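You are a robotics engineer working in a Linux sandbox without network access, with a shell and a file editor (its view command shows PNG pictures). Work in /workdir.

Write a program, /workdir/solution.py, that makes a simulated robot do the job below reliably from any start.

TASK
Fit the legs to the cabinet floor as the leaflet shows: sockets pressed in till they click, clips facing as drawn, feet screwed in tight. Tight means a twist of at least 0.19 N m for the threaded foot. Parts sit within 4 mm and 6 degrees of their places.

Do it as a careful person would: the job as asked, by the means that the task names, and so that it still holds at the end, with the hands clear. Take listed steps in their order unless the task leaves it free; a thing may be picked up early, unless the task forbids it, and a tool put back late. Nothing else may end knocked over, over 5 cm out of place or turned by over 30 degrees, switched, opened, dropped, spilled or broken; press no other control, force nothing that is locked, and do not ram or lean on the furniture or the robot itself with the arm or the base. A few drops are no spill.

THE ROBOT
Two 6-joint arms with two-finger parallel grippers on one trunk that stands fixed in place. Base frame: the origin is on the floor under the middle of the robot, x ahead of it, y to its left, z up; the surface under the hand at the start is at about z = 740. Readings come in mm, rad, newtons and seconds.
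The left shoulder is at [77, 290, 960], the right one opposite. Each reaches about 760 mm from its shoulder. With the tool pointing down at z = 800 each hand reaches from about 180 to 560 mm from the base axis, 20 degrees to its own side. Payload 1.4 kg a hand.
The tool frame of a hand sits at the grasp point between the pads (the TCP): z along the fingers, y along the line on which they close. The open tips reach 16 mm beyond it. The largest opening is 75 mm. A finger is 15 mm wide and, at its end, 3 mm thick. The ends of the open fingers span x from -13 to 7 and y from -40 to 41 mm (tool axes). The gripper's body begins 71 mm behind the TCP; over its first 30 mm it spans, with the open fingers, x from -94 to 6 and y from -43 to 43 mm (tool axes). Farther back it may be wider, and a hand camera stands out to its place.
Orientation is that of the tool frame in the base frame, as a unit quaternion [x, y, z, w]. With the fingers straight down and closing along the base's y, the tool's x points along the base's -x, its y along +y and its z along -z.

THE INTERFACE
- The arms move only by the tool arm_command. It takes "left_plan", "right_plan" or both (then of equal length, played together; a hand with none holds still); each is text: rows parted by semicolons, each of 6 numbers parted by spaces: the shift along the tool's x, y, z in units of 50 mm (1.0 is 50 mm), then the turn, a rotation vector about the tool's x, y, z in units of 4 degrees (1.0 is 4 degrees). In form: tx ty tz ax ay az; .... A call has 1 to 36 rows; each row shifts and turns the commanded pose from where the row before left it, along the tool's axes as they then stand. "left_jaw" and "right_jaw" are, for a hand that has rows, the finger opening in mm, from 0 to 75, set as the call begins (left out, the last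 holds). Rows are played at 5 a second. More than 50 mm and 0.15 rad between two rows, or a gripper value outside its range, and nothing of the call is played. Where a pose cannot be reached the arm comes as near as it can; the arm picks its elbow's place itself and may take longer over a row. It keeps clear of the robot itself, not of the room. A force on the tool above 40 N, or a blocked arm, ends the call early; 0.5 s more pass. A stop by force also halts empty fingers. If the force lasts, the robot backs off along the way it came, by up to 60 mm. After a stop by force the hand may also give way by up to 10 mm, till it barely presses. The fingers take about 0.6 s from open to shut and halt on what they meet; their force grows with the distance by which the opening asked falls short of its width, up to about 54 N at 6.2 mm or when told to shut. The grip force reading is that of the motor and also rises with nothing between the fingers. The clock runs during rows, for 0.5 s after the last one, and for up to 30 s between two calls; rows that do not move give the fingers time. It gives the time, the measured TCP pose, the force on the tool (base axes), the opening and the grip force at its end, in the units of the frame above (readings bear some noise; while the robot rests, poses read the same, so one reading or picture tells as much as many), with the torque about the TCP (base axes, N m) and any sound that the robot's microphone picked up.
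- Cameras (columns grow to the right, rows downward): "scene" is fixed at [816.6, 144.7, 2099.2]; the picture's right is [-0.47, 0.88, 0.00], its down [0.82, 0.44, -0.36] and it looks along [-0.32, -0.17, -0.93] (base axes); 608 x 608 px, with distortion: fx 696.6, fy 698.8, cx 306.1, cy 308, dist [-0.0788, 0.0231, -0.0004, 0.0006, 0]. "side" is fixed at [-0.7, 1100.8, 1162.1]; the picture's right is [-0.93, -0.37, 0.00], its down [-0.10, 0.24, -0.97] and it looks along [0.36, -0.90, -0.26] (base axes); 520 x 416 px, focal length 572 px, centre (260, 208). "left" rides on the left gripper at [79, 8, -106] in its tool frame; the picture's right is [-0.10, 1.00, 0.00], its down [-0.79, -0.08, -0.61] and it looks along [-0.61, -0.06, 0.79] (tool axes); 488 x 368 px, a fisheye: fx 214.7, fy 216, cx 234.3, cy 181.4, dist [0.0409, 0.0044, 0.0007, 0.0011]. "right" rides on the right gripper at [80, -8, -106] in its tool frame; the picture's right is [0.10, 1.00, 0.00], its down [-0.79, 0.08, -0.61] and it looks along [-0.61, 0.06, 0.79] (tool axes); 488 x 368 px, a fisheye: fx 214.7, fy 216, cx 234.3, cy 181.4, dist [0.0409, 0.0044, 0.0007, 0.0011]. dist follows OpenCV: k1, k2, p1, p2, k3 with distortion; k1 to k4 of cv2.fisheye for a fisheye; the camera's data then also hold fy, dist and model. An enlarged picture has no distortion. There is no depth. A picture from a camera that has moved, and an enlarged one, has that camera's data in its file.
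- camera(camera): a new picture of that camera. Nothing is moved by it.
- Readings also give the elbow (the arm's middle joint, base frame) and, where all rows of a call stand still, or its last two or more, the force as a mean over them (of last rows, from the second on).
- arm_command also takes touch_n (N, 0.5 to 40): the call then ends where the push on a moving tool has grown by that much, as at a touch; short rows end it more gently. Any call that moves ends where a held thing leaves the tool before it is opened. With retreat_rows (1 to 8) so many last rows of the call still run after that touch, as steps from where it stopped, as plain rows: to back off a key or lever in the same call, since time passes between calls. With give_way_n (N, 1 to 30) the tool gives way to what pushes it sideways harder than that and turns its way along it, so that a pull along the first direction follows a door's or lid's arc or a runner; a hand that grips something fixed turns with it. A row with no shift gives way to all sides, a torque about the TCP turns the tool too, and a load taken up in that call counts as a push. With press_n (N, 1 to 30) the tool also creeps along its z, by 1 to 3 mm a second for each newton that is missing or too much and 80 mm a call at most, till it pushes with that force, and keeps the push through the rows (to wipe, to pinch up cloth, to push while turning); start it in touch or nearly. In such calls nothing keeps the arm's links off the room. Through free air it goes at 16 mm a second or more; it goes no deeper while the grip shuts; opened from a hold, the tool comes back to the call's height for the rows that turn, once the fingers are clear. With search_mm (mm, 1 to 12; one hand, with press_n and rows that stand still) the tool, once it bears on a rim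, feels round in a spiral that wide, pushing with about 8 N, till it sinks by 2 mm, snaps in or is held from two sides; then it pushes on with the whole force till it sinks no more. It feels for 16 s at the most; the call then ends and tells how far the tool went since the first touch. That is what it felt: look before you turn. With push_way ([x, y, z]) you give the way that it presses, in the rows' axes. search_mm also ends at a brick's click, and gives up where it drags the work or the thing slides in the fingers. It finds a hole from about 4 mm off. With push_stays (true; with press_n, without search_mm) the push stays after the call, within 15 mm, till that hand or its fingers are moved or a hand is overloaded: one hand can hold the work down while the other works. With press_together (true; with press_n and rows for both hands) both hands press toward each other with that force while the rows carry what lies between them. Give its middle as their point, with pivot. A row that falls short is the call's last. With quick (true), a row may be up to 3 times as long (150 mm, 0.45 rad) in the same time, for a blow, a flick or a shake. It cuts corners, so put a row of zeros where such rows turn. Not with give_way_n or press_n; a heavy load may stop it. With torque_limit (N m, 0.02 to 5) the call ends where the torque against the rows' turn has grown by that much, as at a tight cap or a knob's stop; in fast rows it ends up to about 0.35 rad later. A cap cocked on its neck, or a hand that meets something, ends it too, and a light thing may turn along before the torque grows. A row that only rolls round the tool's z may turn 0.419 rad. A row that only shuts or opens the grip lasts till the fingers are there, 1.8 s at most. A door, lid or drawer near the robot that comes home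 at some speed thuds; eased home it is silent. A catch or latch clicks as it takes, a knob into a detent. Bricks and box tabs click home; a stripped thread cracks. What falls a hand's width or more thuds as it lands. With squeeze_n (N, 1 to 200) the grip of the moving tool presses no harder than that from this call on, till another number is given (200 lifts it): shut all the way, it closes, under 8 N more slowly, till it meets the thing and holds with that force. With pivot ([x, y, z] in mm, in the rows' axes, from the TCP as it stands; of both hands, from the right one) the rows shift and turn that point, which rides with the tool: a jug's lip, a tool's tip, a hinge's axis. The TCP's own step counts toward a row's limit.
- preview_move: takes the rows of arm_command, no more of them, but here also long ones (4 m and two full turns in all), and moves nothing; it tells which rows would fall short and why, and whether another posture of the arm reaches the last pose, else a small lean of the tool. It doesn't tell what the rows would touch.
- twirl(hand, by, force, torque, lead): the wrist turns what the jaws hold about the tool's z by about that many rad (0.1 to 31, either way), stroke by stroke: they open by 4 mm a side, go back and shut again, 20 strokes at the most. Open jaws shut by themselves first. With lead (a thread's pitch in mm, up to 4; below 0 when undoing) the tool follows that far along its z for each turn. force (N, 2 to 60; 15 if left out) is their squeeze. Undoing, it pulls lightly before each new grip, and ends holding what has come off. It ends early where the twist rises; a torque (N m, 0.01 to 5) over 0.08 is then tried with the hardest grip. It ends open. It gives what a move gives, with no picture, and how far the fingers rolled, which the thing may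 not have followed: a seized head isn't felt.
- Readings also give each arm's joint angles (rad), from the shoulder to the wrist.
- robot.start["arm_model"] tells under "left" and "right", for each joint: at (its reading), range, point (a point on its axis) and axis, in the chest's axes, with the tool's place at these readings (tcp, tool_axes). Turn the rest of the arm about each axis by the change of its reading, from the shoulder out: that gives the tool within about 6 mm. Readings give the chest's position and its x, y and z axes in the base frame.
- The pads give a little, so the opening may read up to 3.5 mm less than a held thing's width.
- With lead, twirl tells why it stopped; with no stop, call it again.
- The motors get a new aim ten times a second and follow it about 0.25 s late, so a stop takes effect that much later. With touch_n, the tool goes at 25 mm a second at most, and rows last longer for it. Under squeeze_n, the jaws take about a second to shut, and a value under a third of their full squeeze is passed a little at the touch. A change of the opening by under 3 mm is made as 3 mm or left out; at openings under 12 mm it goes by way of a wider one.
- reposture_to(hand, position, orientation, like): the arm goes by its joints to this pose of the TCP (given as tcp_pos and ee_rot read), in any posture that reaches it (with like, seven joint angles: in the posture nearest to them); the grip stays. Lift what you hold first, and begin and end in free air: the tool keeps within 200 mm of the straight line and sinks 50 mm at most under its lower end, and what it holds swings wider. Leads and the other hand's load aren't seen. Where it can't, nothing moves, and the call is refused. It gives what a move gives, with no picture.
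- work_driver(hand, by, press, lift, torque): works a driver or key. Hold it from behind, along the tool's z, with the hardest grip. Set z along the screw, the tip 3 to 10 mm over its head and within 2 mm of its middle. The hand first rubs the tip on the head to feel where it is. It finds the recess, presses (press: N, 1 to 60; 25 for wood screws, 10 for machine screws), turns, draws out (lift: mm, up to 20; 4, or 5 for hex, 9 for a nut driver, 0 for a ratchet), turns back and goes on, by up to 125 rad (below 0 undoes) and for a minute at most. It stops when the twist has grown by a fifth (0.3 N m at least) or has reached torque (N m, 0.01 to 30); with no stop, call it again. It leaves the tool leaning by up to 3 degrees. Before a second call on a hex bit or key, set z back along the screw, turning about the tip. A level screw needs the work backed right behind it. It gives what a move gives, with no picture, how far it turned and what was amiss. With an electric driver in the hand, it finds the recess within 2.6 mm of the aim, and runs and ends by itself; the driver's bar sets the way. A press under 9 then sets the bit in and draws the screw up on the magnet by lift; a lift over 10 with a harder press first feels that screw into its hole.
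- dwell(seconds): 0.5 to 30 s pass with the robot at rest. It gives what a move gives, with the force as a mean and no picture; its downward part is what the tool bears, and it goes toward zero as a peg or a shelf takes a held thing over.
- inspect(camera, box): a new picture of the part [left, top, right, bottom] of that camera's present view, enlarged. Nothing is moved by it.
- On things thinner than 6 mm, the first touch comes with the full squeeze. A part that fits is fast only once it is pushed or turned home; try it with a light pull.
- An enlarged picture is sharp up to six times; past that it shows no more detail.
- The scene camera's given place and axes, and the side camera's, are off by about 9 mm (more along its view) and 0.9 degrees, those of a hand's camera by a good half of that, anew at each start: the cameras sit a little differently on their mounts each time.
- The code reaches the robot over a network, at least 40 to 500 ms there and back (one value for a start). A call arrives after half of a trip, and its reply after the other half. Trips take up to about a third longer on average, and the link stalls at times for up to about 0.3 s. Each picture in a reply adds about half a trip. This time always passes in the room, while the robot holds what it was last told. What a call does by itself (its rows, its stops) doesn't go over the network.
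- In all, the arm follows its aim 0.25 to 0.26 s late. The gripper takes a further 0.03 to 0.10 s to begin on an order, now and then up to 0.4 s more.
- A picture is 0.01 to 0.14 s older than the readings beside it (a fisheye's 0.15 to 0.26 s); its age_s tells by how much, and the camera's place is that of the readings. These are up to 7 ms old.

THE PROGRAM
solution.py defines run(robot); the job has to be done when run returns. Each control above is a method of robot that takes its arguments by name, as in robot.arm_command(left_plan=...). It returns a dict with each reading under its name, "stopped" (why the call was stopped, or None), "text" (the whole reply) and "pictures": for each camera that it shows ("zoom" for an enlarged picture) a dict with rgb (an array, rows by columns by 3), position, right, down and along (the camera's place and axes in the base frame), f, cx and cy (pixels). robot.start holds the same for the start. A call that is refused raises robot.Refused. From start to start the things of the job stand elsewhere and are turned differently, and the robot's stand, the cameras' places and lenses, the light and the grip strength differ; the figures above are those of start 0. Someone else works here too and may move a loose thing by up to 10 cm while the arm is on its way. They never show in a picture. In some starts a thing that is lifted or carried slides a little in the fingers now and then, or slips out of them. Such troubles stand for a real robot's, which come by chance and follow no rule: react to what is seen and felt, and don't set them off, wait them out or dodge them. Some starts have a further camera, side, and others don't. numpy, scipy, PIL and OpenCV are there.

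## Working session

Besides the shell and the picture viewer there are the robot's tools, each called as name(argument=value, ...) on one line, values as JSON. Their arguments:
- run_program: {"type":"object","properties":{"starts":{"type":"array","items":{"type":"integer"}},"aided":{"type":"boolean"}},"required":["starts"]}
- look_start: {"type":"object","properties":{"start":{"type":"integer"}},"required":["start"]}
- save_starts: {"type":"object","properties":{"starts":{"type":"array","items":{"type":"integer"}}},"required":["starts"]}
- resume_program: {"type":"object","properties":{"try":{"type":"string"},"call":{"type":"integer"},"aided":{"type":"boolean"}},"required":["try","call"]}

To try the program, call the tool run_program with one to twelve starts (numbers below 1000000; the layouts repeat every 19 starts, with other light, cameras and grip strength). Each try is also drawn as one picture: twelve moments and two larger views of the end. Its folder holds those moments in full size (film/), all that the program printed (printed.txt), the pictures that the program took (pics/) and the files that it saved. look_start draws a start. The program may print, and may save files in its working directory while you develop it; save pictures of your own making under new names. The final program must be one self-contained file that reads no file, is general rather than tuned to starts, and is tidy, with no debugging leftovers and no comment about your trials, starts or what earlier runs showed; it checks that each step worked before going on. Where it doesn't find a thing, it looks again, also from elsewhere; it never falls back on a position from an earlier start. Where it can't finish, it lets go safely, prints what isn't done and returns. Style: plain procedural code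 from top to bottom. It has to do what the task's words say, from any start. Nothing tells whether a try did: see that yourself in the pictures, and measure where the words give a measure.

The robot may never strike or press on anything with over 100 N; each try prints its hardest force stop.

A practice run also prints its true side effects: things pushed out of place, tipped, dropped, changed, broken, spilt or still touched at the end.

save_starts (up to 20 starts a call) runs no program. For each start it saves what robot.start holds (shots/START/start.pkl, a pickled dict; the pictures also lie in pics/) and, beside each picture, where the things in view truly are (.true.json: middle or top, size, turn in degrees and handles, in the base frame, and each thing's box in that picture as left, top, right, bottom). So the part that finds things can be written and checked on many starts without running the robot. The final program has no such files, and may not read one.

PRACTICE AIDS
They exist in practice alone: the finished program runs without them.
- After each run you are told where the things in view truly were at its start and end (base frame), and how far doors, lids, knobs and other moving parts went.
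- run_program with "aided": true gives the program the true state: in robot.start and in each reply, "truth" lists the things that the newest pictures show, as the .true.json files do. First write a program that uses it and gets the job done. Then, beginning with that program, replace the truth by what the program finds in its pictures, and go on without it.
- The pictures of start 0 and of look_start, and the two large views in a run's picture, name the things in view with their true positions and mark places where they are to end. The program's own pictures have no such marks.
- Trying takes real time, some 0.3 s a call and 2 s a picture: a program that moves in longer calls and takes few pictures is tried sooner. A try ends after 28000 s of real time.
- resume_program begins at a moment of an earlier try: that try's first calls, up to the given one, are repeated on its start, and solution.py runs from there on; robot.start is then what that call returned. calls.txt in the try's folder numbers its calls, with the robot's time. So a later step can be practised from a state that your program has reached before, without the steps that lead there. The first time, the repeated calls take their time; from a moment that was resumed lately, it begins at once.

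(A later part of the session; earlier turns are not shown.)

```bash
cd /workdir; cat src/f_arm.py src/g_move.py src/h_look.py src/i_find.py
```

```text
ROW = np.r_[[50.0] * 3, [np.radians(4)] * 3]
STIFFNESS = np.array([80.0, 80.0, 80.0, 10.0, 10.0, 10.0])
# How far friction keeps each joint behind its aim, going up and going down, and how much more for each N m that it bears.
LAG = np.array([[7.5, 6.5, 14, 10, 10, 10], [5.5, 6.5, 17, 16, 10, 9]]) / 1000
LOADED_LAG = np.array([0, 0.0018, 0, 0, 0, 0])
# What may part the true hand from its readings: the stand's place, each joint's zero, sag and play, the camera's seat.
DOUBTS = np.r_[25, 25, 4, 0.002, 0.002, 0.015, [0.04] * 6, 0, 0.002, 0.002, 0.006, 0.006, 0, [0.003] * 6, 1, 1, 1.5, [0.007] * 3]

def make_arm(robot, hand, stand):
    chain = read_chain(robot.start, hand)
    mount = np.linalg.inv(chain["tool"]) @ view_of(robot.start["pictures"][hand])["T"]
    return {"robot": robot, "hand": hand, "side": 1 if hand == "left" else -1, "chain": chain, "stand": stand,
            "given mount": mount, "mount": mount, "errors": np.zeros(len(DOUBTS)), "sights": [], "rest": np.eye(4),
            "q": chain["at"].copy(), "goal": None, "aim": None, "way": np.zeros(6), "lag": LAG.copy(),
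            "jaw": 75.0, "width": 75.0, "held": None, "grip": np.eye(4), "clicked": False}

def order(arm, control, **settings):
    """Calls one of the robot's controls and keeps this arm's readings."""
    reply = getattr(arm["robot"], control)(**settings)
    hand, chain = arm["hand"], arm["chain"]
    q = np.array(reply[hand + "_joint angles"])[chain["used"]]
    T, J = forward(chain, q)
    miss = np.r_[reply[hand + "_tcp_pos"] - T[:3, 3], turn_of(Rot.from_quat(reply[hand + "_ee_rot"]).as_matrix() @ T[:3, :3].T)]
    weight = np.r_[[20.0] * 3, [1500.0] * 3]
    arm["q"] = q + np.linalg.lstsq(np.vstack([J * weight[:, None], 2000 * np.eye(6)]), np.r_[miss * weight, np.zeros(6)], rcond=None)[0]
    arm["width"] = reply[hand + "_gripper_width"]
    arm["clicked"] |= "snap" in reply["text"]
    arm["reply"] = reply  #DEV
    return reply

def weight_torques(chain, q):
    """About each joint, the torque of the arm's own weight, roughly, in N m."""
    T, axes, points = skeleton(chain, q)
    lumps = np.concatenate([points[..., 2:, :], moved(T, [[-35, 0, -90]])], -2)
    borne = np.array([1.2, 0.7, 0.3, 0.3, 0.7]) * (np.arange(2, 7) > np.arange(6)[:, None])
    lever = borne @ lumps - borne.sum(1)[:, None] * points
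    return 9.8e-3 * np.sum(np.cross(UP, lever) * axes, -1)

def bend(arm, q, way):
    e = arm["errors"]
    return e[6:12] + e[12:18] * weight_torques(arm["chain"], q) + e[18:24] * way

def true_pose(arm, q=None, way=None):
    """Where the tool truly is in the floor's frame, by default at the last readings."""
    q, way = (arm["q"], arm["way"]) if q is None else (q, 0 if way is None else way)
    e = arm["errors"]
    T = skeleton(arm["chain"], q + bend(arm, q, way))[0]
    return arm["stand"] @ nudge(e[:6]) @ T @ nudge(e[24:]) @ arm["rest"]

def joints_for(arm, T, way=0):
    """The joint readings at which the tool truly has the pose T."""
    e = arm["errors"]
    bent = inverse(arm["chain"], np.linalg.inv(arm["stand"] @ nudge(e[:6])) @ T @ np.linalg.inv(nudge(e[24:]) @ arm["rest"]))
    return bent - bend(arm, bent - e[6:12], way)

def learn_errors(arm):
    """Fits the arm's errors to all the poses that its camera has given."""
    q, way, seen, weight = (np.array(v) for v in zip(*arm["sights"]))
    torques = weight_torques(arm["chain"], q)
    arm["rest"] = np.eye(4)
    for _ in range(3):
        e = arm["errors"]
        T, J = forward(arm["chain"], q + bend(arm, q, way))
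        shifts = np.broadcast_to(np.eye(3), (len(q), 3, 3))
        stand = np.block([[shifts, np.cross(T[:, None, :3, 3], shifts)], [0 * shifts, shifts]])
        stand[:, :3, 3:] = np.swapaxes(np.cross(shifts, T[:, None, :3, 3]), 1, 2)
        A = np.concatenate([stand, J, J * torques[:, None], J * way[:, None]], 2)
        back = np.swapaxes(T[:, :3, :3], 1, 2)
        A = np.concatenate([np.concatenate([back @ A[:, :3], back @ A[:, 3:]], 1), np.broadcast_to(np.eye(6), J.shape)], 2)
        A = weight @ A * DOUBTS
        miss = (weight @ gap(true_pose(arm, q, way), seen)[..., None])[..., 0]
        z = e / np.maximum(DOUBTS, 1e-9)
        d = np.zeros(len(z))
        trust = np.ones(len(q))
        for _ in range(3):
            W = A * trust[:, None, None]
            d = np.linalg.solve(np.einsum("nij,nik->jk", W, A) + np.eye(len(z)), np.einsum("nij,ni->j", W, miss) - z)
            trust = 1 / (1 + np.sum((miss - A @ d) ** 2, 1) / 12)
        arm["errors"] = e + d * DOUBTS
    miss = gap(true_pose(arm, q[-1], way[-1]), seen[-1])
    W = weight[-1].T @ weight[-1] * trust[-1] ** 0.5
    arm["rest"] = nudge(np.linalg.solve(W + np.diag(1 / np.r_[[0.9] * 3, [0.003] * 3] ** 2), W @ miss))

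def as_plan(rows):
    return "; ".join(" ".join("%.6f" % v for v in row / ROW) for row in rows)

def anchor(arm):
    """Makes the commanded pose known again, where the arm stands, after a call that has left it somewhere else."""
    if arm["aim"] is None:
        chain = arm["chain"]
        q = np.clip(arm["q"], chain["range"][:, 0] + 0.01, chain["range"][:, 1] - 0.01)
        T = skeleton(chain, q)[0]
        like = np.zeros(7)
        like[chain["used"]] = q
        order(arm, "reposture_to", hand=arm["hand"], position=T[:3, 3].tolist(),
              orientation=Rot.from_matrix(T[:3, :3]).as_quat().tolist(), like=like.tolist())
        arm["aim"] = arm["goal"] = q

def spaced(arm, Q, step):
    """Joint angles on straight ways through Q, with the tool going about `step` mm at most between two."""
    out = []
    for a, b in zip(Q, Q[1:]):
        T = skeleton(arm["chain"], np.linspace(a, b, 9))[0]
        d = gap(T[:-1], T[1:])
        length = 8 * max(np.linalg.norm(d[:, :3], axis=1).max(), 310 * np.linalg.norm(d[:, 3:], axis=1).max())
        out.extend(np.linspace(a, b, int(length / step) + 2)[1:])
    return np.array(out)

def play(arm, Q, step=36, wait=0, jaw=None, push=(0, 0, 0), twist=(0, 0, 0), **settings):
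    """Moves through the joint angles Q, leading each joint by its friction and by its share of a push and a twist."""
    anchor(arm)
    chain, hand = arm["chain"], arm["hand"]
    path = spaced(arm, [arm["goal"], *Q], step)
    aims, way = [], arm["way"]
    for a, b, torques in zip([arm["goal"], *path], path, weight_torques(chain, path)):
        way = np.where(np.abs(b - a) > 0.0008, np.sign(b - a), way)
        aims.append(b + way * (np.where(way > 0, *arm["lag"]) + LOADED_LAG * np.abs(torques)))
    load = np.r_[np.asarray(push) @ arm["stand"][:3, :3] / 1000, np.asarray(twist) @ arm["stand"][:3, :3]]
    aims = np.array(aims) + load @ forward(chain, path)[1] / STIFFNESS
    aims = np.clip(aims, chain["range"][:, 0] + 0.004, chain["range"][:, 1] - 0.004)
    aims = np.vstack([arm["aim"], spaced(arm, [arm["aim"], *aims], 44), np.repeat(aims[-1:], wait, 0)])
    poses = skeleton(chain, aims)[0]
    rows = gap(poses[:-1], poses[1:])
    if jaw is not None:
        arm["jaw"] = settings[hand + "_jaw"] = float(jaw)
    for first in range(0, len(rows), 36):
        reply = order(arm, "arm_command", **{hand + "_plan": as_plan(rows[first:first + 36])}, **settings)
        if reply["stopped"] or "out of reach" in reply["text"]:
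            arm["aim"] = None
            log("STOP", reply["stopped"], notes(reply))  #DEV
            return reply
    arm["goal"], arm["aim"], arm["way"] = path[-1], aims[-1], way
    return reply

def stay(arm, rows=1, jaw=None, **settings):
    """Holds the commanded pose, while the fingers or a push do their work."""
    if jaw is not None:
        arm["jaw"] = settings[arm["hand"] + "_jaw"] = float(jaw)
    return order(arm, "arm_command", **{arm["hand"] + "_plan": as_plan(np.zeros((rows, 6)))}, **settings)

def line(arm, B):
    """Joint angles that take the tool straight to the pose B from where it is meant to be."""
    anchor(arm)
    A = true_pose(arm, arm["goal"], arm["way"])
    onward = joints_for(arm, B, arm["way"]) - arm["goal"]
    d = gap(A, B)
    t = np.linspace(0, 1, int(max(np.linalg.norm(d[:3]) / 15, np.linalg.norm(d[3:]) / 0.08)) + 2)[1:, None]
    return joints_for(arm, A @ nudge(t * d), np.where(np.abs(onward) > 0.004, np.sign(onward), arm["way"]))

def settle(arm, T, then=-UP, point=(0, 0, 0), within=1.0, tries=4):
    """Brings the tool to T with every joint coming the way that it goes on in; gives how far `point` is off sideways."""
    q = joints_for(arm, T)
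    onward = joints_for(arm, frame(p=10 * then) @ T) - q
    way = np.where(np.abs(onward) > 0.001, np.sign(onward), np.where(q < arm["q"], -1, 1))
    q = joints_for(arm, T, way)
    back = q - way * np.maximum(np.abs(onward), 0.012)
    for _ in range(tries):
        play(arm, [back, back, *np.linspace(back, q, 4)[1:]], wait=4)
        short = (q - arm["q"]) * way
        if np.abs(short).max() > 0.016:
            arm["aim"] = None
        else:
            arm["lag"][(way < 0).astype(int), np.arange(6)] += 0.5 * np.clip(short, -0.008, 0.008)
            arm["lag"] = np.clip(arm["lag"], LAG - 0.006, LAG + 0.009)
        off = moved(true_pose(arm), point) - moved(T, point)
        off = np.linalg.norm(off - then * (off @ then))
        log("  settle %.1f" % off, (short * 1e3).round())  #DEV
        if off < within:
            break
    return off

def take(arm, box=None):
    """A picture of the hand's camera, or an enlarged part of it, placed in the floor's frame by the arm's errors."""
    robot, hand = arm["robot"], arm["hand"]
    if box is None:
        view = view_of(robot.camera(camera=hand)["pictures"][hand])
    else:
        view = view_of(robot.inspect(camera=hand, box=[int(v) for v in box])["pictures"]["zoom"])
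    arm["q"] = inverse(arm["chain"], view["T"] @ np.linalg.inv(arm["given mount"]))
    view["T"] = true_pose(arm) @ arm["mount"]
    keep(view)  #DEV
    return view

def look(arm, parts):
    """Takes a picture, finds the hand's true pose from it and learns the arm's errors. Gives the picture."""
    view = take(arm)
    first = len(arm["sights"]) < 1
    if arm["held"]:
        arm["held"]["T"] = true_pose(arm) @ arm["grip"]
    hand = paint(view, jaw_pieces(arm["width"]) + PALM, true_pose(arm), 4)
    shelf = lambda grow: paint(view, [SHELF], arm["stand"] @ nudge(arm["errors"][:6]), grow)
    view["hidden"] = hand | shelf(8) | paint(view, [moved(p["T"], np.vstack(SHAPES[p["kind"]])) for p in parts], grow=4)
    holes = [h for h in HOLES if not any(p.get("hole") == h for p in parts)]
    about = np.linalg.inv(arm["mount"])
    if len(arm["sights"]) < 3:
        matched, seen, H = locate(view, holes, np.r_[[25 if first else 10] * 3, [0.07] * 3], 0.2 if first else 0.08, about)
    else:
        matched, seen, H = locate(view, holes, np.r_[[4] * 3, [0.015] * 3], 0, about)
    before = true_pose(arm)  #DEV
    if matched > max(40, 0.45 * seen):
        spread = np.linalg.inv(H + np.diag(np.r_[[1e-4] * 3, [10] * 3])) + np.diag(np.r_[[0.6] * 3, [0.002] * 3] ** 2)
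        arm["sights"].append((arm["q"], arm["way"], view["T"] @ about, np.linalg.cholesky(np.linalg.inv(spread)).T))
        learn_errors(arm)
    log("  look %d/%d" % (matched, seen), show(gap(before, view["T"] @ about)), show(gap(before, true_pose(arm))))  #DEV
    view["T"] = true_pose(arm) @ arm["mount"]
    view["hidden"] = hand | shelf(5)
    if arm["held"]:
        arm["held"]["T"] = true_pose(arm) @ arm["grip"]
    return view

def close_up(arm, view, points):
    """An enlarged picture of the part of a view that shows these points."""
    uv = project(view, points)
    at, half = (uv.min(0) + uv.max(0)) / 2, max(np.ptp(uv, axis=0).max() / 2 + 8, 41)
    size = np.array(view["rgb"].shape[1::-1])
    half = min(half, size.min() / 2 - 1)
    at = np.clip(at, half, size - half)
    zoom = take(arm, [*(at - half), *(at + half)])
    zoom["hidden"] = paint(zoom, jaw_pieces(arm["width"]) + PALM, true_pose(arm), int(zoom["f"][0] / 100))
    return zoom

def seat_camera(arm):
    """Finds where the camera truly sits on the hand, from the fingertips against the white floor."""
    view = take(arm, (154, 101, 314, 261))
    view["T"] = arm["given mount"]
    def tips(eye):
        P, way, layer = outline(finger_pieces(arm["width"]), eye, DARK, 0.4)
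        return P[P[:, 2] > -8], way[P[:, 2] > -8], layer[P[:, 2] > -8]
    fits = [fit_edges([view], tips, nudge, np.r_[5, 5, 5, [0.002] * 3], (25, 16, 10, 6, 3, 2), [x, y, 0, 0, 0, 0])
            for x in (-5, 0, 5) for y in (-5, 0, 5)]
    x, matched, seen, _ = max(fits, key=lambda fit: fit[1])
    log("  seat", show(x), matched, seen)  #DEV
    if matched < 0.6 * seen or not seen:
        return False
    mount = np.linalg.inv(nudge(x)) @ arm["given mount"]
    arm["sights"] = [(q, way, T @ arm["mount"] @ np.linalg.inv(mount), weight) for q, way, T, weight in arm["sights"]]
    arm["mount"] = mount
    if arm["sights"]:
        learn_errors(arm)
    return True

CELL = 4.0

def tints(view):
    """For each pixel, from -1 to 1: whether it is of a black part, and whether of a clip. 0 is hidden by the other kind."""
    if "tints" not in view:
        v = np.log(cv2.GaussianBlur(view["rgb"].astype(np.float32), (0, 0), 0.8) + 10)
        x, y = np.meshgrid(np.arange(-125.0, 126, 10), np.arange(-430.0, 431, 10))
        uv = project(view, np.dstack([x, y, ground(x, y)]))
        wood = (sample(v, uv) - (ground(x, y) == FLOOR_Z)[..., None] * [0.2, 0.35, 0.52])[in_sight(view, uv)]
        wood = wood if len(wood) > 20 else np.log([[190.0, 165.0, 130.0]])
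        r, g, b = np.moveaxis(v - np.median(wood - wood[:, :1], 0) - np.percentile(wood[:, 0], 60), -1, 0)
        black = np.clip(np.minimum.reduce([(b - 1.2 * r - 0.22) / 0.08, -r / 0.15, (0.2 - g + (r + b) / 2) / 0.06]), -1, 1)
        orange = np.clip((r - 0.7 * g - 0.3 * b - np.interp(r, [-0.6, 0], [0.3, 0.13])) / 0.06, -1, 1)
        view["tints"] = np.dstack([np.maximum(black, np.minimum(orange, 0)), np.maximum(orange, np.minimum(black, 0))]).astype(np.float32)
    return view["tints"]

def facing(views, point):
    """The views that show this point well."""
    return [v for v in views if in_sight(v, project(v, point), 8) and (point - v["T"][:3, 3]) @ v["T"][:3, 2] > 20
            and np.linalg.norm(point - v["T"][:3, 3]) < 2.1 * v["f"][0]]

def tube_edges(eye, step):
    """A tube's outline but for its lower end, which a holder may hide, with the near edges of its grey band and its bore."""
    P, way, _ = outline(SHAPES["tube"], eye, DARK, step)
    edges = [(P[P[:, 2] > 11], way[P[:, 2] > 11])]
    out = drum(1, 0, 0, int(90 / step))[:int(90 / step)]
    for r, z, lighter, face in ((16, BAND_Z, UP + 0 * out, out), (BORE_R, HEIGHT["tube"], out, UP)):
        P = r * out + z * UP
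        way = unit(np.cross(np.cross(UP, out), P - eye))
        ok = (np.sum(unit(eye - P) * face, 1) > 0.2) & (out @ unit(eye * [1, 1, 0]) > 0.3)
        edges.append((P[ok], (way * np.sign(np.sum(way * lighter, 1))[:, None])[ok]))
    P, way = (np.vstack(e) for e in zip(*edges))
    return P, way, np.full(len(P), DARK)

def part_edges(kind, step=1.5):
    """A part's outline as a function of the eye, worked out anew only when the eye has moved round it."""
    known = []
    def edges_of(eye):
        for way, edges in known:
            if way @ unit(eye - MIDDLE[kind]) > 0.9993:
                return edges
        edges = tube_edges(eye, step) if kind == "tube" else outline(SHAPES[kind], eye, ORANGE if kind == "clip" else DARK, step)
        known.append((unit(eye - MIDDLE[kind]), edges))
        return known[-1][1]
    return edges_of

def colour_at(view, kind, T):
    """The tints of the pixels that would show the part."""
    return tints(view)[cv2.erode(paint(view, SHAPES[kind], T), np.ones((3, 3))) > view.get("hidden", 0), int(kind == "clip")]

def grey_end_up(views, T):
    """A tube's pose, turned end for end if its grey end is not where T has it."""
    ratios = []
    for view in views:
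        eye = moved(np.linalg.inv(T), view["T"][:3, 3])
        way = turn(np.multiply.outer(np.linspace(-0.8, 0.8, 9), UP)) @ unit(eye * [1, 1, 0])
        uv = project(view, moved(T, 16 * way + np.multiply.outer([[98], [80]], UP)))
        if in_sight(view, uv).all() and np.hypot(*eye[:2]) > 0.25 * abs(eye[2] - 90):
            end, shaft = np.median(sample(view["rgb"], uv).mean(-1), 1) + 10
            ratios.append(end / shaft)
    return T @ frame(turn([0, np.pi, 0]), HEIGHT["tube"] * UP) if ratios and np.median(ratios) < 1.45 else T

def stands_out(views, kind, T):
    """From 0 to 1: how far the pictures have the part's colour where it would lie, and not all round it."""
    inside, around = [np.zeros(1)], [np.zeros(1)]
    for view in views:
        mask = paint(view, SHAPES[kind], T)
        rim = cv2.dilate(mask, np.ones((11, 11))) - cv2.dilate(mask, np.ones((5, 5))) > view.get("hidden", 0)
        inside.append(colour_at(view, kind, T))
        around.append(tints(view)[rim, int(kind == "clip")] <= 0)
    return np.clip(np.concatenate(inside).mean() + 0.3, 0, 1) * min(1.5 * np.concatenate(around).mean(), 1)

def fit_part(views, kind, T, doubt, reaches):
    """Fits a part's pose, nudged about its middle in the floor's axes. Gives the pose and how well it is seen, from 0 to 1."""
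    at = frame(p=moved(T, MIDDLE[kind]))
    place = lambda x: at @ nudge(x) @ np.linalg.inv(at) @ T
    x, matched, seen, _ = fit_edges(views, part_edges(kind), place, np.maximum(doubt, 1e-4), reaches, None, 0.4)
    return place(x), matched / (seen + 40) * stands_out(views, kind, place(x))

def fit_resting(views, kind, T):
    """Fits a part that may slide and turn on its top. A clip is tried at other headings too while it fits badly."""
    fits = []
    for by in (0, 20, -20, 40, -40, 60, -60) if kind == "clip" and abs(T[2, 2]) > 0.9 else (0,):
        fits.append(fit_part(views, kind, T @ frame(turn(np.radians(by) * UP)), [5, 5, 0, 0, 0, 0.3], (8, 6, 4, 3, 3)))
        if fits[-1][1] > 0.7:
            break
    return max(fits, key=lambda fit: fit[1])

def vote_on_room(views, xs, ys):
    """How far the pictures agree that each cell over the bench holds a black part, or a clip."""
    x, y, z = np.meshgrid(xs, ys, CELL * (np.arange(28) + 0.5), indexing="ij")
    P = np.stack([x, y, z + ground(x, y)], -1).astype(np.float32)
    votes, count = np.zeros(x.shape + (2,), np.float32), np.zeros(x.shape, np.float32)
    for view in views:
        near = np.linalg.norm(P[:, :, 0] - view["T"][:3, 3], axis=-1) < 2.1 * view["f"][0]
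        near &= in_sight(dict(view, hidden=np.zeros(view["rgb"].shape[:2])), project(view, P[:, :, 7]), -40)
        if near.any():
            uv = project(view, P[near])
            ok = in_sight(view, uv)
            grown = cv2.dilate(tints(view), np.ones((3, 3)))
            votes[near] += ok[..., None] * np.vstack([sample(grown, piece) for piece in np.array_split(uv, 4) if len(piece)])
            count[near] += ok
    return votes / np.maximum(count + 0.5, 2.5)[..., None]

def match_rests(room, kind, rest):
    """For a part resting in this way over each cell: how well it fills the room that was voted for, at its best heading."""
    cells = np.stack(np.meshgrid(np.arange(-15, 16), np.arange(-15, 16), np.arange(28), indexing="ij"), -1)
    room = np.pad(np.moveaxis(room, 2, 0), ((0, 0), (18, 18), (18, 18)), constant_values=-0.3)
    _, nx, ny = np.array(room.shape) - 36
    headings = np.arange(0, 2 * np.pi, np.pi / 12) if kind == "clip" or rest[1] % 180 else np.zeros(1)
    T = resting(kind, rest, z=0)
    P = (cells + [0, 0, 0.5]) * CELL
    depth = outside_by(kind, moved(np.linalg.inv(T), P))
    body = depth < 0
    beside = (depth > 5) & (depth < 9) & body.any((0, 1)) & ~(depth < 4).any(2, keepdims=True)
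    some = lambda points, n: points[np.random.default_rng(0).permutation(len(points))[:n]]
    body, beside = some(P[body & (depth > -7)], 60), some(P[beside], 40)
    merits = []
    for heading in headings:
        mean = lambda points: sum(room[k, i:i + nx, j:j + ny] for i, j, k in np.round(
            points @ turn(heading * UP).T / CELL + [18, 18, -0.5]).astype(int)) / len(points)
        merits.append(mean(body) - 0.35 * (mean(beside) + 1))
    return np.max(merits, 0), headings[np.argmax(merits, 0)]

def overlap(a, b):
    inner = moved(np.linalg.inv(b["T"]) @ a["T"], np.vstack([0.75 * V + 0.25 * V.mean(0) for V in SHAPES[a["kind"]]]))
    return np.linalg.norm(middle(a) - middle(b)) < 20 or np.mean(outside_by(b["kind"], inner) < -1) > 0.1

def hiding(views, parts):
    """Copies of the views in which these parts' pixels don't count."""
    for view in views:
        layers(view), tints(view)
    pieces = [moved(p["T"], V) for p in parts for V in SHAPES[p["kind"]]]
    return [dict(view, hidden=view.get("hidden", 0) | paint(view, pieces, grow=2)) for view in views]

def find_parts(views, known, x_range=(-200, 310), y_range=(-470, 470)):
    """Finds the loose parts that the views show, beside the known ones."""
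    xs, ys = np.arange(*x_range, CELL), np.arange(*y_range, CELL)
    room = vote_on_room(views, xs, ys)
    guesses = []
    for kind in SHAPES:
        for rest in RESTS[kind]:
            merit, heading = match_rests(room[..., int(kind == "clip")], kind, rest)
            merit = merit.astype(np.float32)
            for i, j in np.argwhere((merit >= cv2.dilate(merit, np.ones((7, 7)))) & (merit > 0.05)):
                guesses.append({"kind": kind, "rest": rest, "merit": merit[i, j], "at": np.array([xs[i], ys[j]]),
                                "T": resting(kind, rest, heading[i, j], xs[i], ys[j])})
    found, views = [], hiding(views, known)
    guesses = sorted((g for g in guesses if not any(overlap(g, p) for p in known)), key=lambda g: -g["merit"])
    for _ in range(60):
        if not guesses:
            break
        first = guesses[0]
        rivals = list({(g["kind"], g["rest"]): g for g in guesses[::-1] if np.linalg.norm((g["at"] - first["at"])) < 25
                       and (g["kind"] == "clip") == (first["kind"] == "clip")}.values())
        guesses = [g for g in guesses if not any(g is r for r in rivals)]
        shown = facing(views, middle(first))
        for g in rivals:
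            g["T"], g["share"] = fit_resting(shown, g["kind"], g["T"])
        best = max(rivals, key=lambda g: g["share"])
        T, share = fit_part(shown, best["kind"], best["T"], [5, 5, 6, 0.3, 0.3, 0.3], (12, 9, 6, 4, 3, 3))
        if share > best["share"] + 0.12 and (np.linalg.norm(T[2, :3] - best["T"][2, :3]) > 0.14 or abs(T[2, 3] - best["T"][2, 3]) > 11):
            best.update(T=T, share=share, rest=None)
        best["rivals"] = [(g["kind"], g["rest"], round(float(g["merit"]), 2), round(float(g["share"]), 2)) for g in sorted(rivals, key=lambda g: -g["share"])[:2]]  #DEV
        if best["share"] > 0.3:
            found.append(dict(best, T=grey_end_up(shown, best["T"])) if best["kind"] == "tube" else best)
            guesses = [g for g in guesses if not overlap(g, best)]
            views = hiding(views, [best])
    return found
```

```bash
cd /workdir; cat src/j_plan.py src/k_travel.py src/l_survey.py
```

```text
def skin(pieces, step):
    """Points about `step` apart on convex pieces."""
    mix = np.array([(i, j, 12 - i - j) for i in range(13) for j in range(13 - i)]) / 12
    P = np.vstack(pieces + [(mix @ V[ConvexHull(V).simplices]).reshape(-1, 3) for V in pieces])
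    return P[np.unique(np.floor(P / step), axis=0, return_index=True)[1]]

BULK = dict(SHAPES, clip=[drum(20.6, 0, 14)] + SHAPES["clip"][-2:])
BULK_FACES = {kind: [faces(V) for V in pieces] for kind, pieces in BULK.items()}
PART_SKIN = {kind: skin(pieces, 12) for kind, pieces in BULK.items()}
JAW_SKIN = np.vstack([skin(jaw_pieces(0)[2:3], 7), skin(jaw_pieces(0)[3::2], 16)])
PALM_SKIN = skin(PALM + CAMERA, 22)
# The tops count as 8 mm lower than they are, as fingertips may come closer to them than to other things.
TOPS = [block(-260, 480, -900, 460, 600, TABLE_Z - 8), block(*BOARD, 700, BOARD_Z - 8),
        block(-FLOOR_X, FLOOR_X, -FLOOR_Y, FLOOR_Y, 700, FLOOR_Z - 8)]
ROOM = [(faces(V), V) for V in TOPS + FIXTURES]
# The robot's shelf, column and shoulders, with the room that it keeps round them.
TRUNK = [(faces(V), V) for V in [block(-80, 173, -443, 443, 750, 863), drum(68, 850, 1700, 12)]
         + [drum(64, 850, 1015, 12) + [60, y, 0] for y in (-300, 300)]]
FAR = 30.0

def hand_skin(opening):
    jaw = JAW_SKIN + [0, opening / 2, 0]
    return np.vstack([jaw, jaw * [1, -1, 1], PALM_SKIN])

def placed(solids, T):
    return [(F @ np.linalg.inv(T), moved(T, V)) for F, V in solids]

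def solids_of(parts):
    return [s for p in parts for s in placed(zip(BULK_FACES[p["kind"]], BULK[p["kind"]]), p["T"])]

def obstacles(arm, parts, ignored=()):
    return ROOM + placed(TRUNK, arm["stand"] @ nudge(arm["errors"][:6])) + solids_of(
        p for p in parts if not p.get("held") and not any(p is other for other in ignored))

def clearance(P, solids, far=FAR):
    """How far each set of points stays from the solids, up to far."""
    gaps = np.full(len(P), far)
    low, high = P.min(1) - far, P.max(1) + far
    for F, V in solids:
        a, b = V.min(0), V.max(0)
        sets = np.flatnonzero(((low < b) & (high > a)).all(1))
        if len(sets):
            near = P[sets]
            i, j = np.nonzero(((near > a - far) & (near < b + far)).all(2))
            np.minimum.at(gaps, sets[i], (near[i, j] @ F[:, :3].T + F[:, 3]).max(1))
    return gaps

def room_for(arm, q, points, solids):
    """The clearance of the arm at these joint angles, with these points in its tool's frame."""
    T = true_pose(arm, q)
    _, _, joints = skeleton(arm["chain"], q + bend(arm, q, 0))
    links = np.concatenate([joints[:, 3:5], np.array([[0.3, 0.7], [0.6, 0.4]]) @ joints[:, 2:4]], 1)
    links = moved(arm["stand"] @ nudge(arm["errors"][:6]), links)
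    return np.minimum(clearance(moved(T, points).astype(np.float32), solids), clearance(links, solids, FAR + 45) - 45)

def pointing(p, heading=0.0, pitch=0.0):
    """A tool pose at p whose fingers lean by pitch from straight down toward the heading, both in degrees."""
    heading, pitch = np.broadcast_arrays(np.radians(heading), np.radians(pitch))
    return frame(turn(np.multiply.outer(heading, UP)) @ np.diag([-1.0, 1, -1]) @ turn(np.multiply.outer(pitch, [0, -1, 0])), p)

def list_grips(kind):
    """The tool's poses in a part's frame by which it can be held, each with its width and a cost."""
    holds = {"socket": [(35, 0, 41, 0), (12.7, 6, 56, 6), (4, 6, 34, 6)], "tube": [(77, 0, 32, 0), (55, 4, 32, 1), (28, 4, 32, 6)],
             "foot": [(39, 0, 55.4, 0), (38, 8, 55.4, 1), (12, 4, 22, 3)], "clip": [(9, 10, 41.2, 0)]}[kind]
    spins = [s + half for s in (-28, -14, 0, 14, 28) for half in (0, 180)] if kind == "clip" else [0]
    grips = [(pointing([0, 0, height], spin, pitch) @ frame(p=[0, 0, -back]), width, cost + np.sin(np.radians(spin)) ** 2 * 4)
             for height, back, width, cost in holds for spin in spins for pitch in np.r_[-170:-40:10, -40:41:5, 50:181:10]]
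    if kind == "clip":
        grips += [(frame(turn([np.pi / 2, 0, 0])) @ pointing([25, 7, 0], 0, pitch) @ frame(p=[0, 0, -6]), 14, 6)
                  for pitch in range(0, 360, 15)]
    own = solids_of([{"kind": kind, "T": np.eye(4)}])
    return [g for g in grips if clearance(moved(g[0], hand_skin(g[1] + 3))[None], own)[0] > 0.4]

GRIPS = {kind: list_grips(kind) for kind in SHAPES}

def opening_for(width):
    return min(width + 17, 75.0)

def above_ground(T, points):
    P = moved(T, points)
    return (P[..., 2] - ground(P[..., 0], P[..., 1])).min(-1)

def options(arm, kind, T, solids, rise, grips=None):
    """For each grip, the cost and the pose of the best way to have the hand at a part in pose T, and up to `rise` above."""
    grips = grips or GRIPS[kind]
    spins = frame(turn(np.multiply.outer(np.radians([0] if kind == "clip" else np.arange(0, 360, 12)), UP)))
    tools = T @ spins @ np.array([g[0] for g in grips])[:, None]
    cost = np.full(tools.shape[:2], np.inf)
    index = np.nonzero(tools[..., 2, 2] < -0.17)
    poses = tools[index]
    if len(poses):
        q = joints_for(arm, raised(poses[:, None], np.array([0, 0.4 * rise, rise])))
        spare = leeway(arm["chain"], q).min(1)
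        widths = np.array([g[1] for g in grips])[index[0]]
        own = solids_of([{"kind": kind, "T": T}])
        room = np.zeros(len(poses))
        for width in set(widths):
            points = hand_skin(opening_for(width))
            k = np.flatnonzero((spare > 0.07) & (widths == width))
            k = k[above_ground(poses[k], np.vstack([points, hand_skin(width)[:2 * len(JAW_SKIN)]])) > 1.5]
            for step in range(3):
                here = np.minimum(room_for(arm, q[k, step], points, solids), 12 + 3 * step) if len(k) else 0
                if len(k) and step:
                    here *= clearance(moved(raised(poses[k], 14.0 * step), points), own) > 1.5
                room[k] = np.minimum(room[k], here) if step else here
                k = k[room[k] > 2.5]
        tilt = np.degrees(np.arccos(-poses[:, 2, 2].clip(-1, 1)))
        cost[index] = np.where(room > 2.5, 300 / (room ** 2 + 1) + (tilt / 22) ** 2 + 30 * poses[:, 2, 1] ** 2
                               + 0.25 / np.maximum(spare, 0.05) + 0.15 * q[:, 0, 5] ** 2, np.inf)
    best = cost.argmin(1)
    rows = np.arange(len(grips))
    return cost[rows, best] + [g[2] / 2 for g in grips], tools[rows, best]

def stations(kind, parts, rests):
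    """Poses on the middle of the floor in which a part can be set down to be taken anew."""
    poses = [resting(kind, rest, heading, x, y) for x in (-75, -10) for y in (-70, 0, 70) for rest in rests
             for heading in (np.arange(0, 6.2, np.pi / 6) if kind == "clip" or rest[1] % 180 else [0.0])]
    room = clearance(moved(np.array(poses), PART_SKIN[kind]), solids_of(parts))
    return [T for T, r in zip(poses, room) if r > 20]

def first_move(arms, parts, candidates, ends):
    """The cheapest of: an arm, a part, the hand's pose at it and a grip, with that grip's cost in ends added."""
    moves = [(np.inf,)]
    for arm, end in zip(arms, ends):
        usable = np.flatnonzero(np.isfinite(end))
        for part in candidates if len(usable) else ():
            grips = [GRIPS[part["kind"]][i] for i in usable]
            cost, tools = options(arm, part["kind"], part["T"], obstacles(arm, parts, [part]), 55, grips)
            cost += end[usable] + 8 * part.get("failures", 0)
            i = cost.argmin()
            moves.append((cost[i], arm, part, tools[i], usable[i]))
    return min(moves, key=lambda move: move[0])

def plan_move(arms, parts, candidates, goal, rise, leg):
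    """The next move that brings one of the candidates toward the goal: (arm, part, hand's pose, grip, station or None)."""
    kind = candidates[0]["kind"]
    finish = [options(arm, kind, goal, obstacles(arm, parts, leg), rise)[0] + 4 * (arm["side"] * goal[1, 3] < 0) for arm in arms]
    for cost in finish:
        cost[[g[2] > 5 for g in GRIPS[kind]]] = np.inf
    move = first_move(arms, parts, candidates, finish)
    best = move + (None,)
    for rests in ([(0, 0)], RESTS[kind][:3 if kind == "socket" else 2] if kind != "tube" else [(0, 0), (0, 180)]):
        poses = stations(kind, parts, rests) if best[0] > 22 else []
        if poses:
            table = np.array([[options(arm, kind, T, obstacles(arm, parts), 45)[0] for T in poses] for arm in arms])
            ends = np.array(finish)
            for _ in range(3):
                onward = table + (table + ends[:, None]).min((0, 2))[:, None] + 8
                ends = np.minimum(ends, onward.min(1))
            move = first_move(arms, parts, candidates, onward.min(1))
            if move[0] < best[0]:
                best = move + (poses[onward[[arm is move[1] for arm in arms].index(True), :, move[4]].argmin()],)
    log("  plan %.1f" % best[0])  #DEV
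    return best[1:] if np.isfinite(best[0]) else None

def carried(arm, opening=None):
    """Points on the hand and on what it holds."""
    points = hand_skin(max(arm["width"], opening or 0))
    return np.vstack([points, moved(arm["grip"], PART_SKIN[arm["held"]["kind"]])]) if arm["held"] else points

def find_path(arm, goal, points, solids):
    """Joint angles that lead to those of the goal with room to spare, or None."""
    chain, start = arm["chain"], arm["q"]
    ends = np.array([start, goal])
    at_ends = room_for(arm, ends, points, solids)
    def ways_up(q):
        T = true_pose(arm, q)
        inward = unit((moved(arm["stand"], chain["point"][0]) - T[:3, 3]) * [1, 1, 0])
        Q = joints_for(arm, np.array([frame(turn(tip * np.cross(UP, inward)) @ T[:3, :3], T[:3, 3] + up * UP + back * inward)
                                      for up in (25, 50, 80, 110, 150, 200) for tip in (0, 0.3, 0.6, -0.3) for back in (0, 50, -50)]))
        Q = Q[leeway(chain, Q) > 0.04]
        return [q, *Q[room_for(arm, Q, points, solids) > 12]] if len(Q) else [q]
    def length(a, b):
        return np.linalg.norm((a - b) * [4, 4, 3, 2, 2, 0.7])
    def free(a, b, margin):
        Q = np.vstack([a, spaced(arm, [a, b], 12)])
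        away = np.linalg.norm(true_pose(arm, Q)[:, None, :3, 3] - true_pose(arm, ends)[:, :3, 3], axis=-1)
        return np.all(room_for(arm, Q, points, solids) > np.minimum(margin, (at_ends - 2 + 0.07 * away).min(1)))
    ups, downs = ways_up(start), ways_up(goal)
    pairs = sorted((length(start, a) + length(a, b) + length(b, goal), i, j) for i, a in enumerate(ups) for j, b in enumerate(downs))
    for margin in (22, 9):
        up_free, down_free, tried = {}, {}, 0
        for _, i, j in pairs:
            if i not in up_free:
                up_free[i] = free(start, ups[i], margin)
            if up_free[i] and j not in down_free:
                down_free[j] = free(downs[j], goal, margin)
            if up_free[i] and down_free[j] and tried < 400:
                tried += 1
                if free(ups[i], downs[j], margin):
                    return [ups[i]] * 2 * (i > 0) + [downs[j]] * 2 * (j > 0) + [goal]
    return None

PARKED = np.array([-1.38, 0.25, 1.4, 1.4, 1.57, 0.0])

def check(ok, trouble):
    if not ok:
        raise RuntimeError(trouble)

def go(arm, Q, **settings):
    """Plays a move, and checks that it ran to its end and that what the hand held is still in it."""
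    reply = play(arm, Q, **settings)
    if arm["held"] and arm["width"] < arm["held width"] - 5:
        arm["held"]["held"], arm["held"] = False, None
        check(False, "a part slipped out of the fingers")
    check(arm["aim"] is not None, "a move was stopped")
    return reply

def straight(arm, T, **settings):
    """Goes straight to the pose T. Gives how far the tool stays above it."""
    Q = line(arm, T)
    check(leeway(arm["chain"], Q).min() > -0.02, "a pose is out of reach")
    go(arm, Q, **settings)
    return true_pose(arm)[2, 3] - T[2, 3]

def travel(arm, parts, q, wait=2, jaw=None):
    path = find_path(arm, q, carried(arm, jaw), obstacles(arm, parts))
    check(path is not None, "there is no clear way for the arm")
    go(arm, path, wait=wait, jaw=jaw)

def within_reach(arm, T):
    """Joint angles for the pose T, or for that pose tipped outward or drawn in as little as it takes."""
    inward = unit((moved(arm["stand"], arm["chain"]["point"][0]) - T[:3, 3]) * [1, 1, 0])
    tries = sorted((tip + back / 120, tip, back) for tip in np.arange(0, 0.9, 0.07) for back in (0, 30, 60, 100, 150))
    Q = joints_for(arm, np.array([frame(turn(tip * np.cross(UP, inward)) @ T[:3, :3], T[:3, 3] + back * inward) for _, tip, back in tries]))
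    return Q[np.minimum(leeway(arm["chain"], Q), 0.1).argmax()]

def park(arms, parts, busy=None):
    for arm in arms:
        if arm is not busy and np.abs(arm["q"] - PARKED).max() > 0.2:
            travel(arm, parts, PARKED, 2)
            arm["aim"] = None

def relieve(arm):
    """Takes the push off the tool."""
    anchor(arm)
    go(arm, [arm["goal"]], wait=1)

def let_go(arm, rise):
    """Opens the fingers where they stand and draws the hand straight up."""
    relieve(arm)
    if arm["held"]:
        arm["held"].update(T=true_pose(arm) @ arm["grip"], held=False)
    arm["held"] = None
    stay(arm, 3, opening_for(arm["width"]))
    straight(arm, raised(true_pose(arm), rise), step=20, wait=2)

# Places of the left hand, with its heading, from which to look over the bench; the right hand takes their mirror images.
LOOKOUTS = [[(-70, 110, 950, -20), (-20, 250, 945, 50), (-70, 340, 960, 0), (-20, 400, 945, -45), (50, 350, 935, 10)],
            [(20, 40, 950, -60), (30, 200, 960, 0), (-120, 280, 950, 70), (-120, 400, 950, -20), (110, 380, 930, 30), (110, 270, 930, -30)]]
ZOOMS = [(-190, 290, 190, 470), (-190, 200, -470, -190), (-190, 170, -230, 230)]

def scene_views(robot, stand, parts):
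    """Enlarged pictures of the scene camera, placed by the edges of the floor and the board."""
    scene = view_of(robot.camera(camera="scene")["pictures"]["scene"])
    given, scene["T"] = scene["T"], stand @ scene["T"]
    scene["hidden"] = paint(scene, [SHELF], stand, 6) | paint(scene, [moved(p["T"], np.vstack(SHAPES[p["kind"]])) for p in parts], grow=2)
    locate(scene, [h for h in HOLES if not any(p.get("hole") == h for p in parts)], np.r_[[10] * 3, [0.016] * 3], 0.03)
    views = []
    for region in ZOOMS:
        uv = np.clip(project(scene, block(*region, TABLE_Z, TABLE_Z + 120)), 0, scene["rgb"].shape[1::-1])
        view = view_of(robot.inspect(camera="scene", box=[int(v) for v in (*uv.min(0), *uv.max(0))])["pictures"]["zoom"])
        view["T"] = scene["T"] @ np.linalg.inv(given) @ view["T"]
        view["hidden"] = paint(view, [SHELF], stand, 8)
        keep(view)  #DEV
        views.append(view)
    return views

def look_from(arm, parts, x, y, z, heading):
    travel(arm, parts, within_reach(arm, pointing([x, arm["side"] * y, z], arm["side"] * heading)), 2, 75)
    return look(arm, parts)

def get_to_know(arm):
    """Learns how an arm's readings err and where its camera sits, over the bare floor."""
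    for x, y, heading in ((-90, 100, -20), (-50, 70, -40), (-20, 100, 0)):
        look_from(arm, [], x + 20, y + 10, 950, heading)
        look_from(arm, [], x, y, 865, heading)
        seated = seat_camera(arm)
        go(arm, [within_reach(arm, raised(true_pose(arm), 80))])
        if seated and len(arm["sights"]) > 1:
            return
    check(False, "the %s hand's camera doesn't find the floor" % arm["hand"])

def survey(arms, parts):
    """Looks over the whole bench for the parts that are not yet fitted, and again from elsewhere if some are missing."""
    park(arms, parts)
    fitted = [p for p in parts if p.get("hole")]
    views = scene_views(arms[0]["robot"], arms[0]["stand"], fitted)
    for lookouts in LOOKOUTS:
        for arm in arms:
            if not arm["sights"]:
                get_to_know(arm)
            views += [look_from(arm, fitted, *place) for place in lookouts]
            park(arms, fitted)
        found = sorted(find_parts(views, fitted), key=lambda p: -p["share"])
        for p in found:  #DEV
            log(" found", p["kind"], p["rest"], middle(p).round(), "%.2f" % p["share"], p["rivals"])  #DEV
            versus(p)  #DEV
        for p in found:
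            p["failures"] = sum(old.get("failures", 0) for old in parts if np.linalg.norm(middle(old) - middle(p)) < 10)
        parts[:] = [p for kind in SHAPES for p in [p for p in fitted + found if p["kind"] == kind][:4]]
        if len(parts) == 4 * len(SHAPES):
            break

def check_places(view, parts):
    """Checks that the loose parts which the view shows still lie where they did."""
    for part in parts:
        if not part.get("hole") and not part.get("held") and facing([view], middle(part)):
            tint = colour_at(view, part["kind"], part["T"])
            if len(tint) > 60 and tint.mean() < 0.2: log("   tint", part["kind"], middle(part).round(), len(tint), tint.mean())  #DEV
            check(len(tint) < 60 or tint.mean() > -0.4, "a %s is no longer where it was" % part["kind"])

def but(parts, part):
    return [p for p in parts if p is not part]
```

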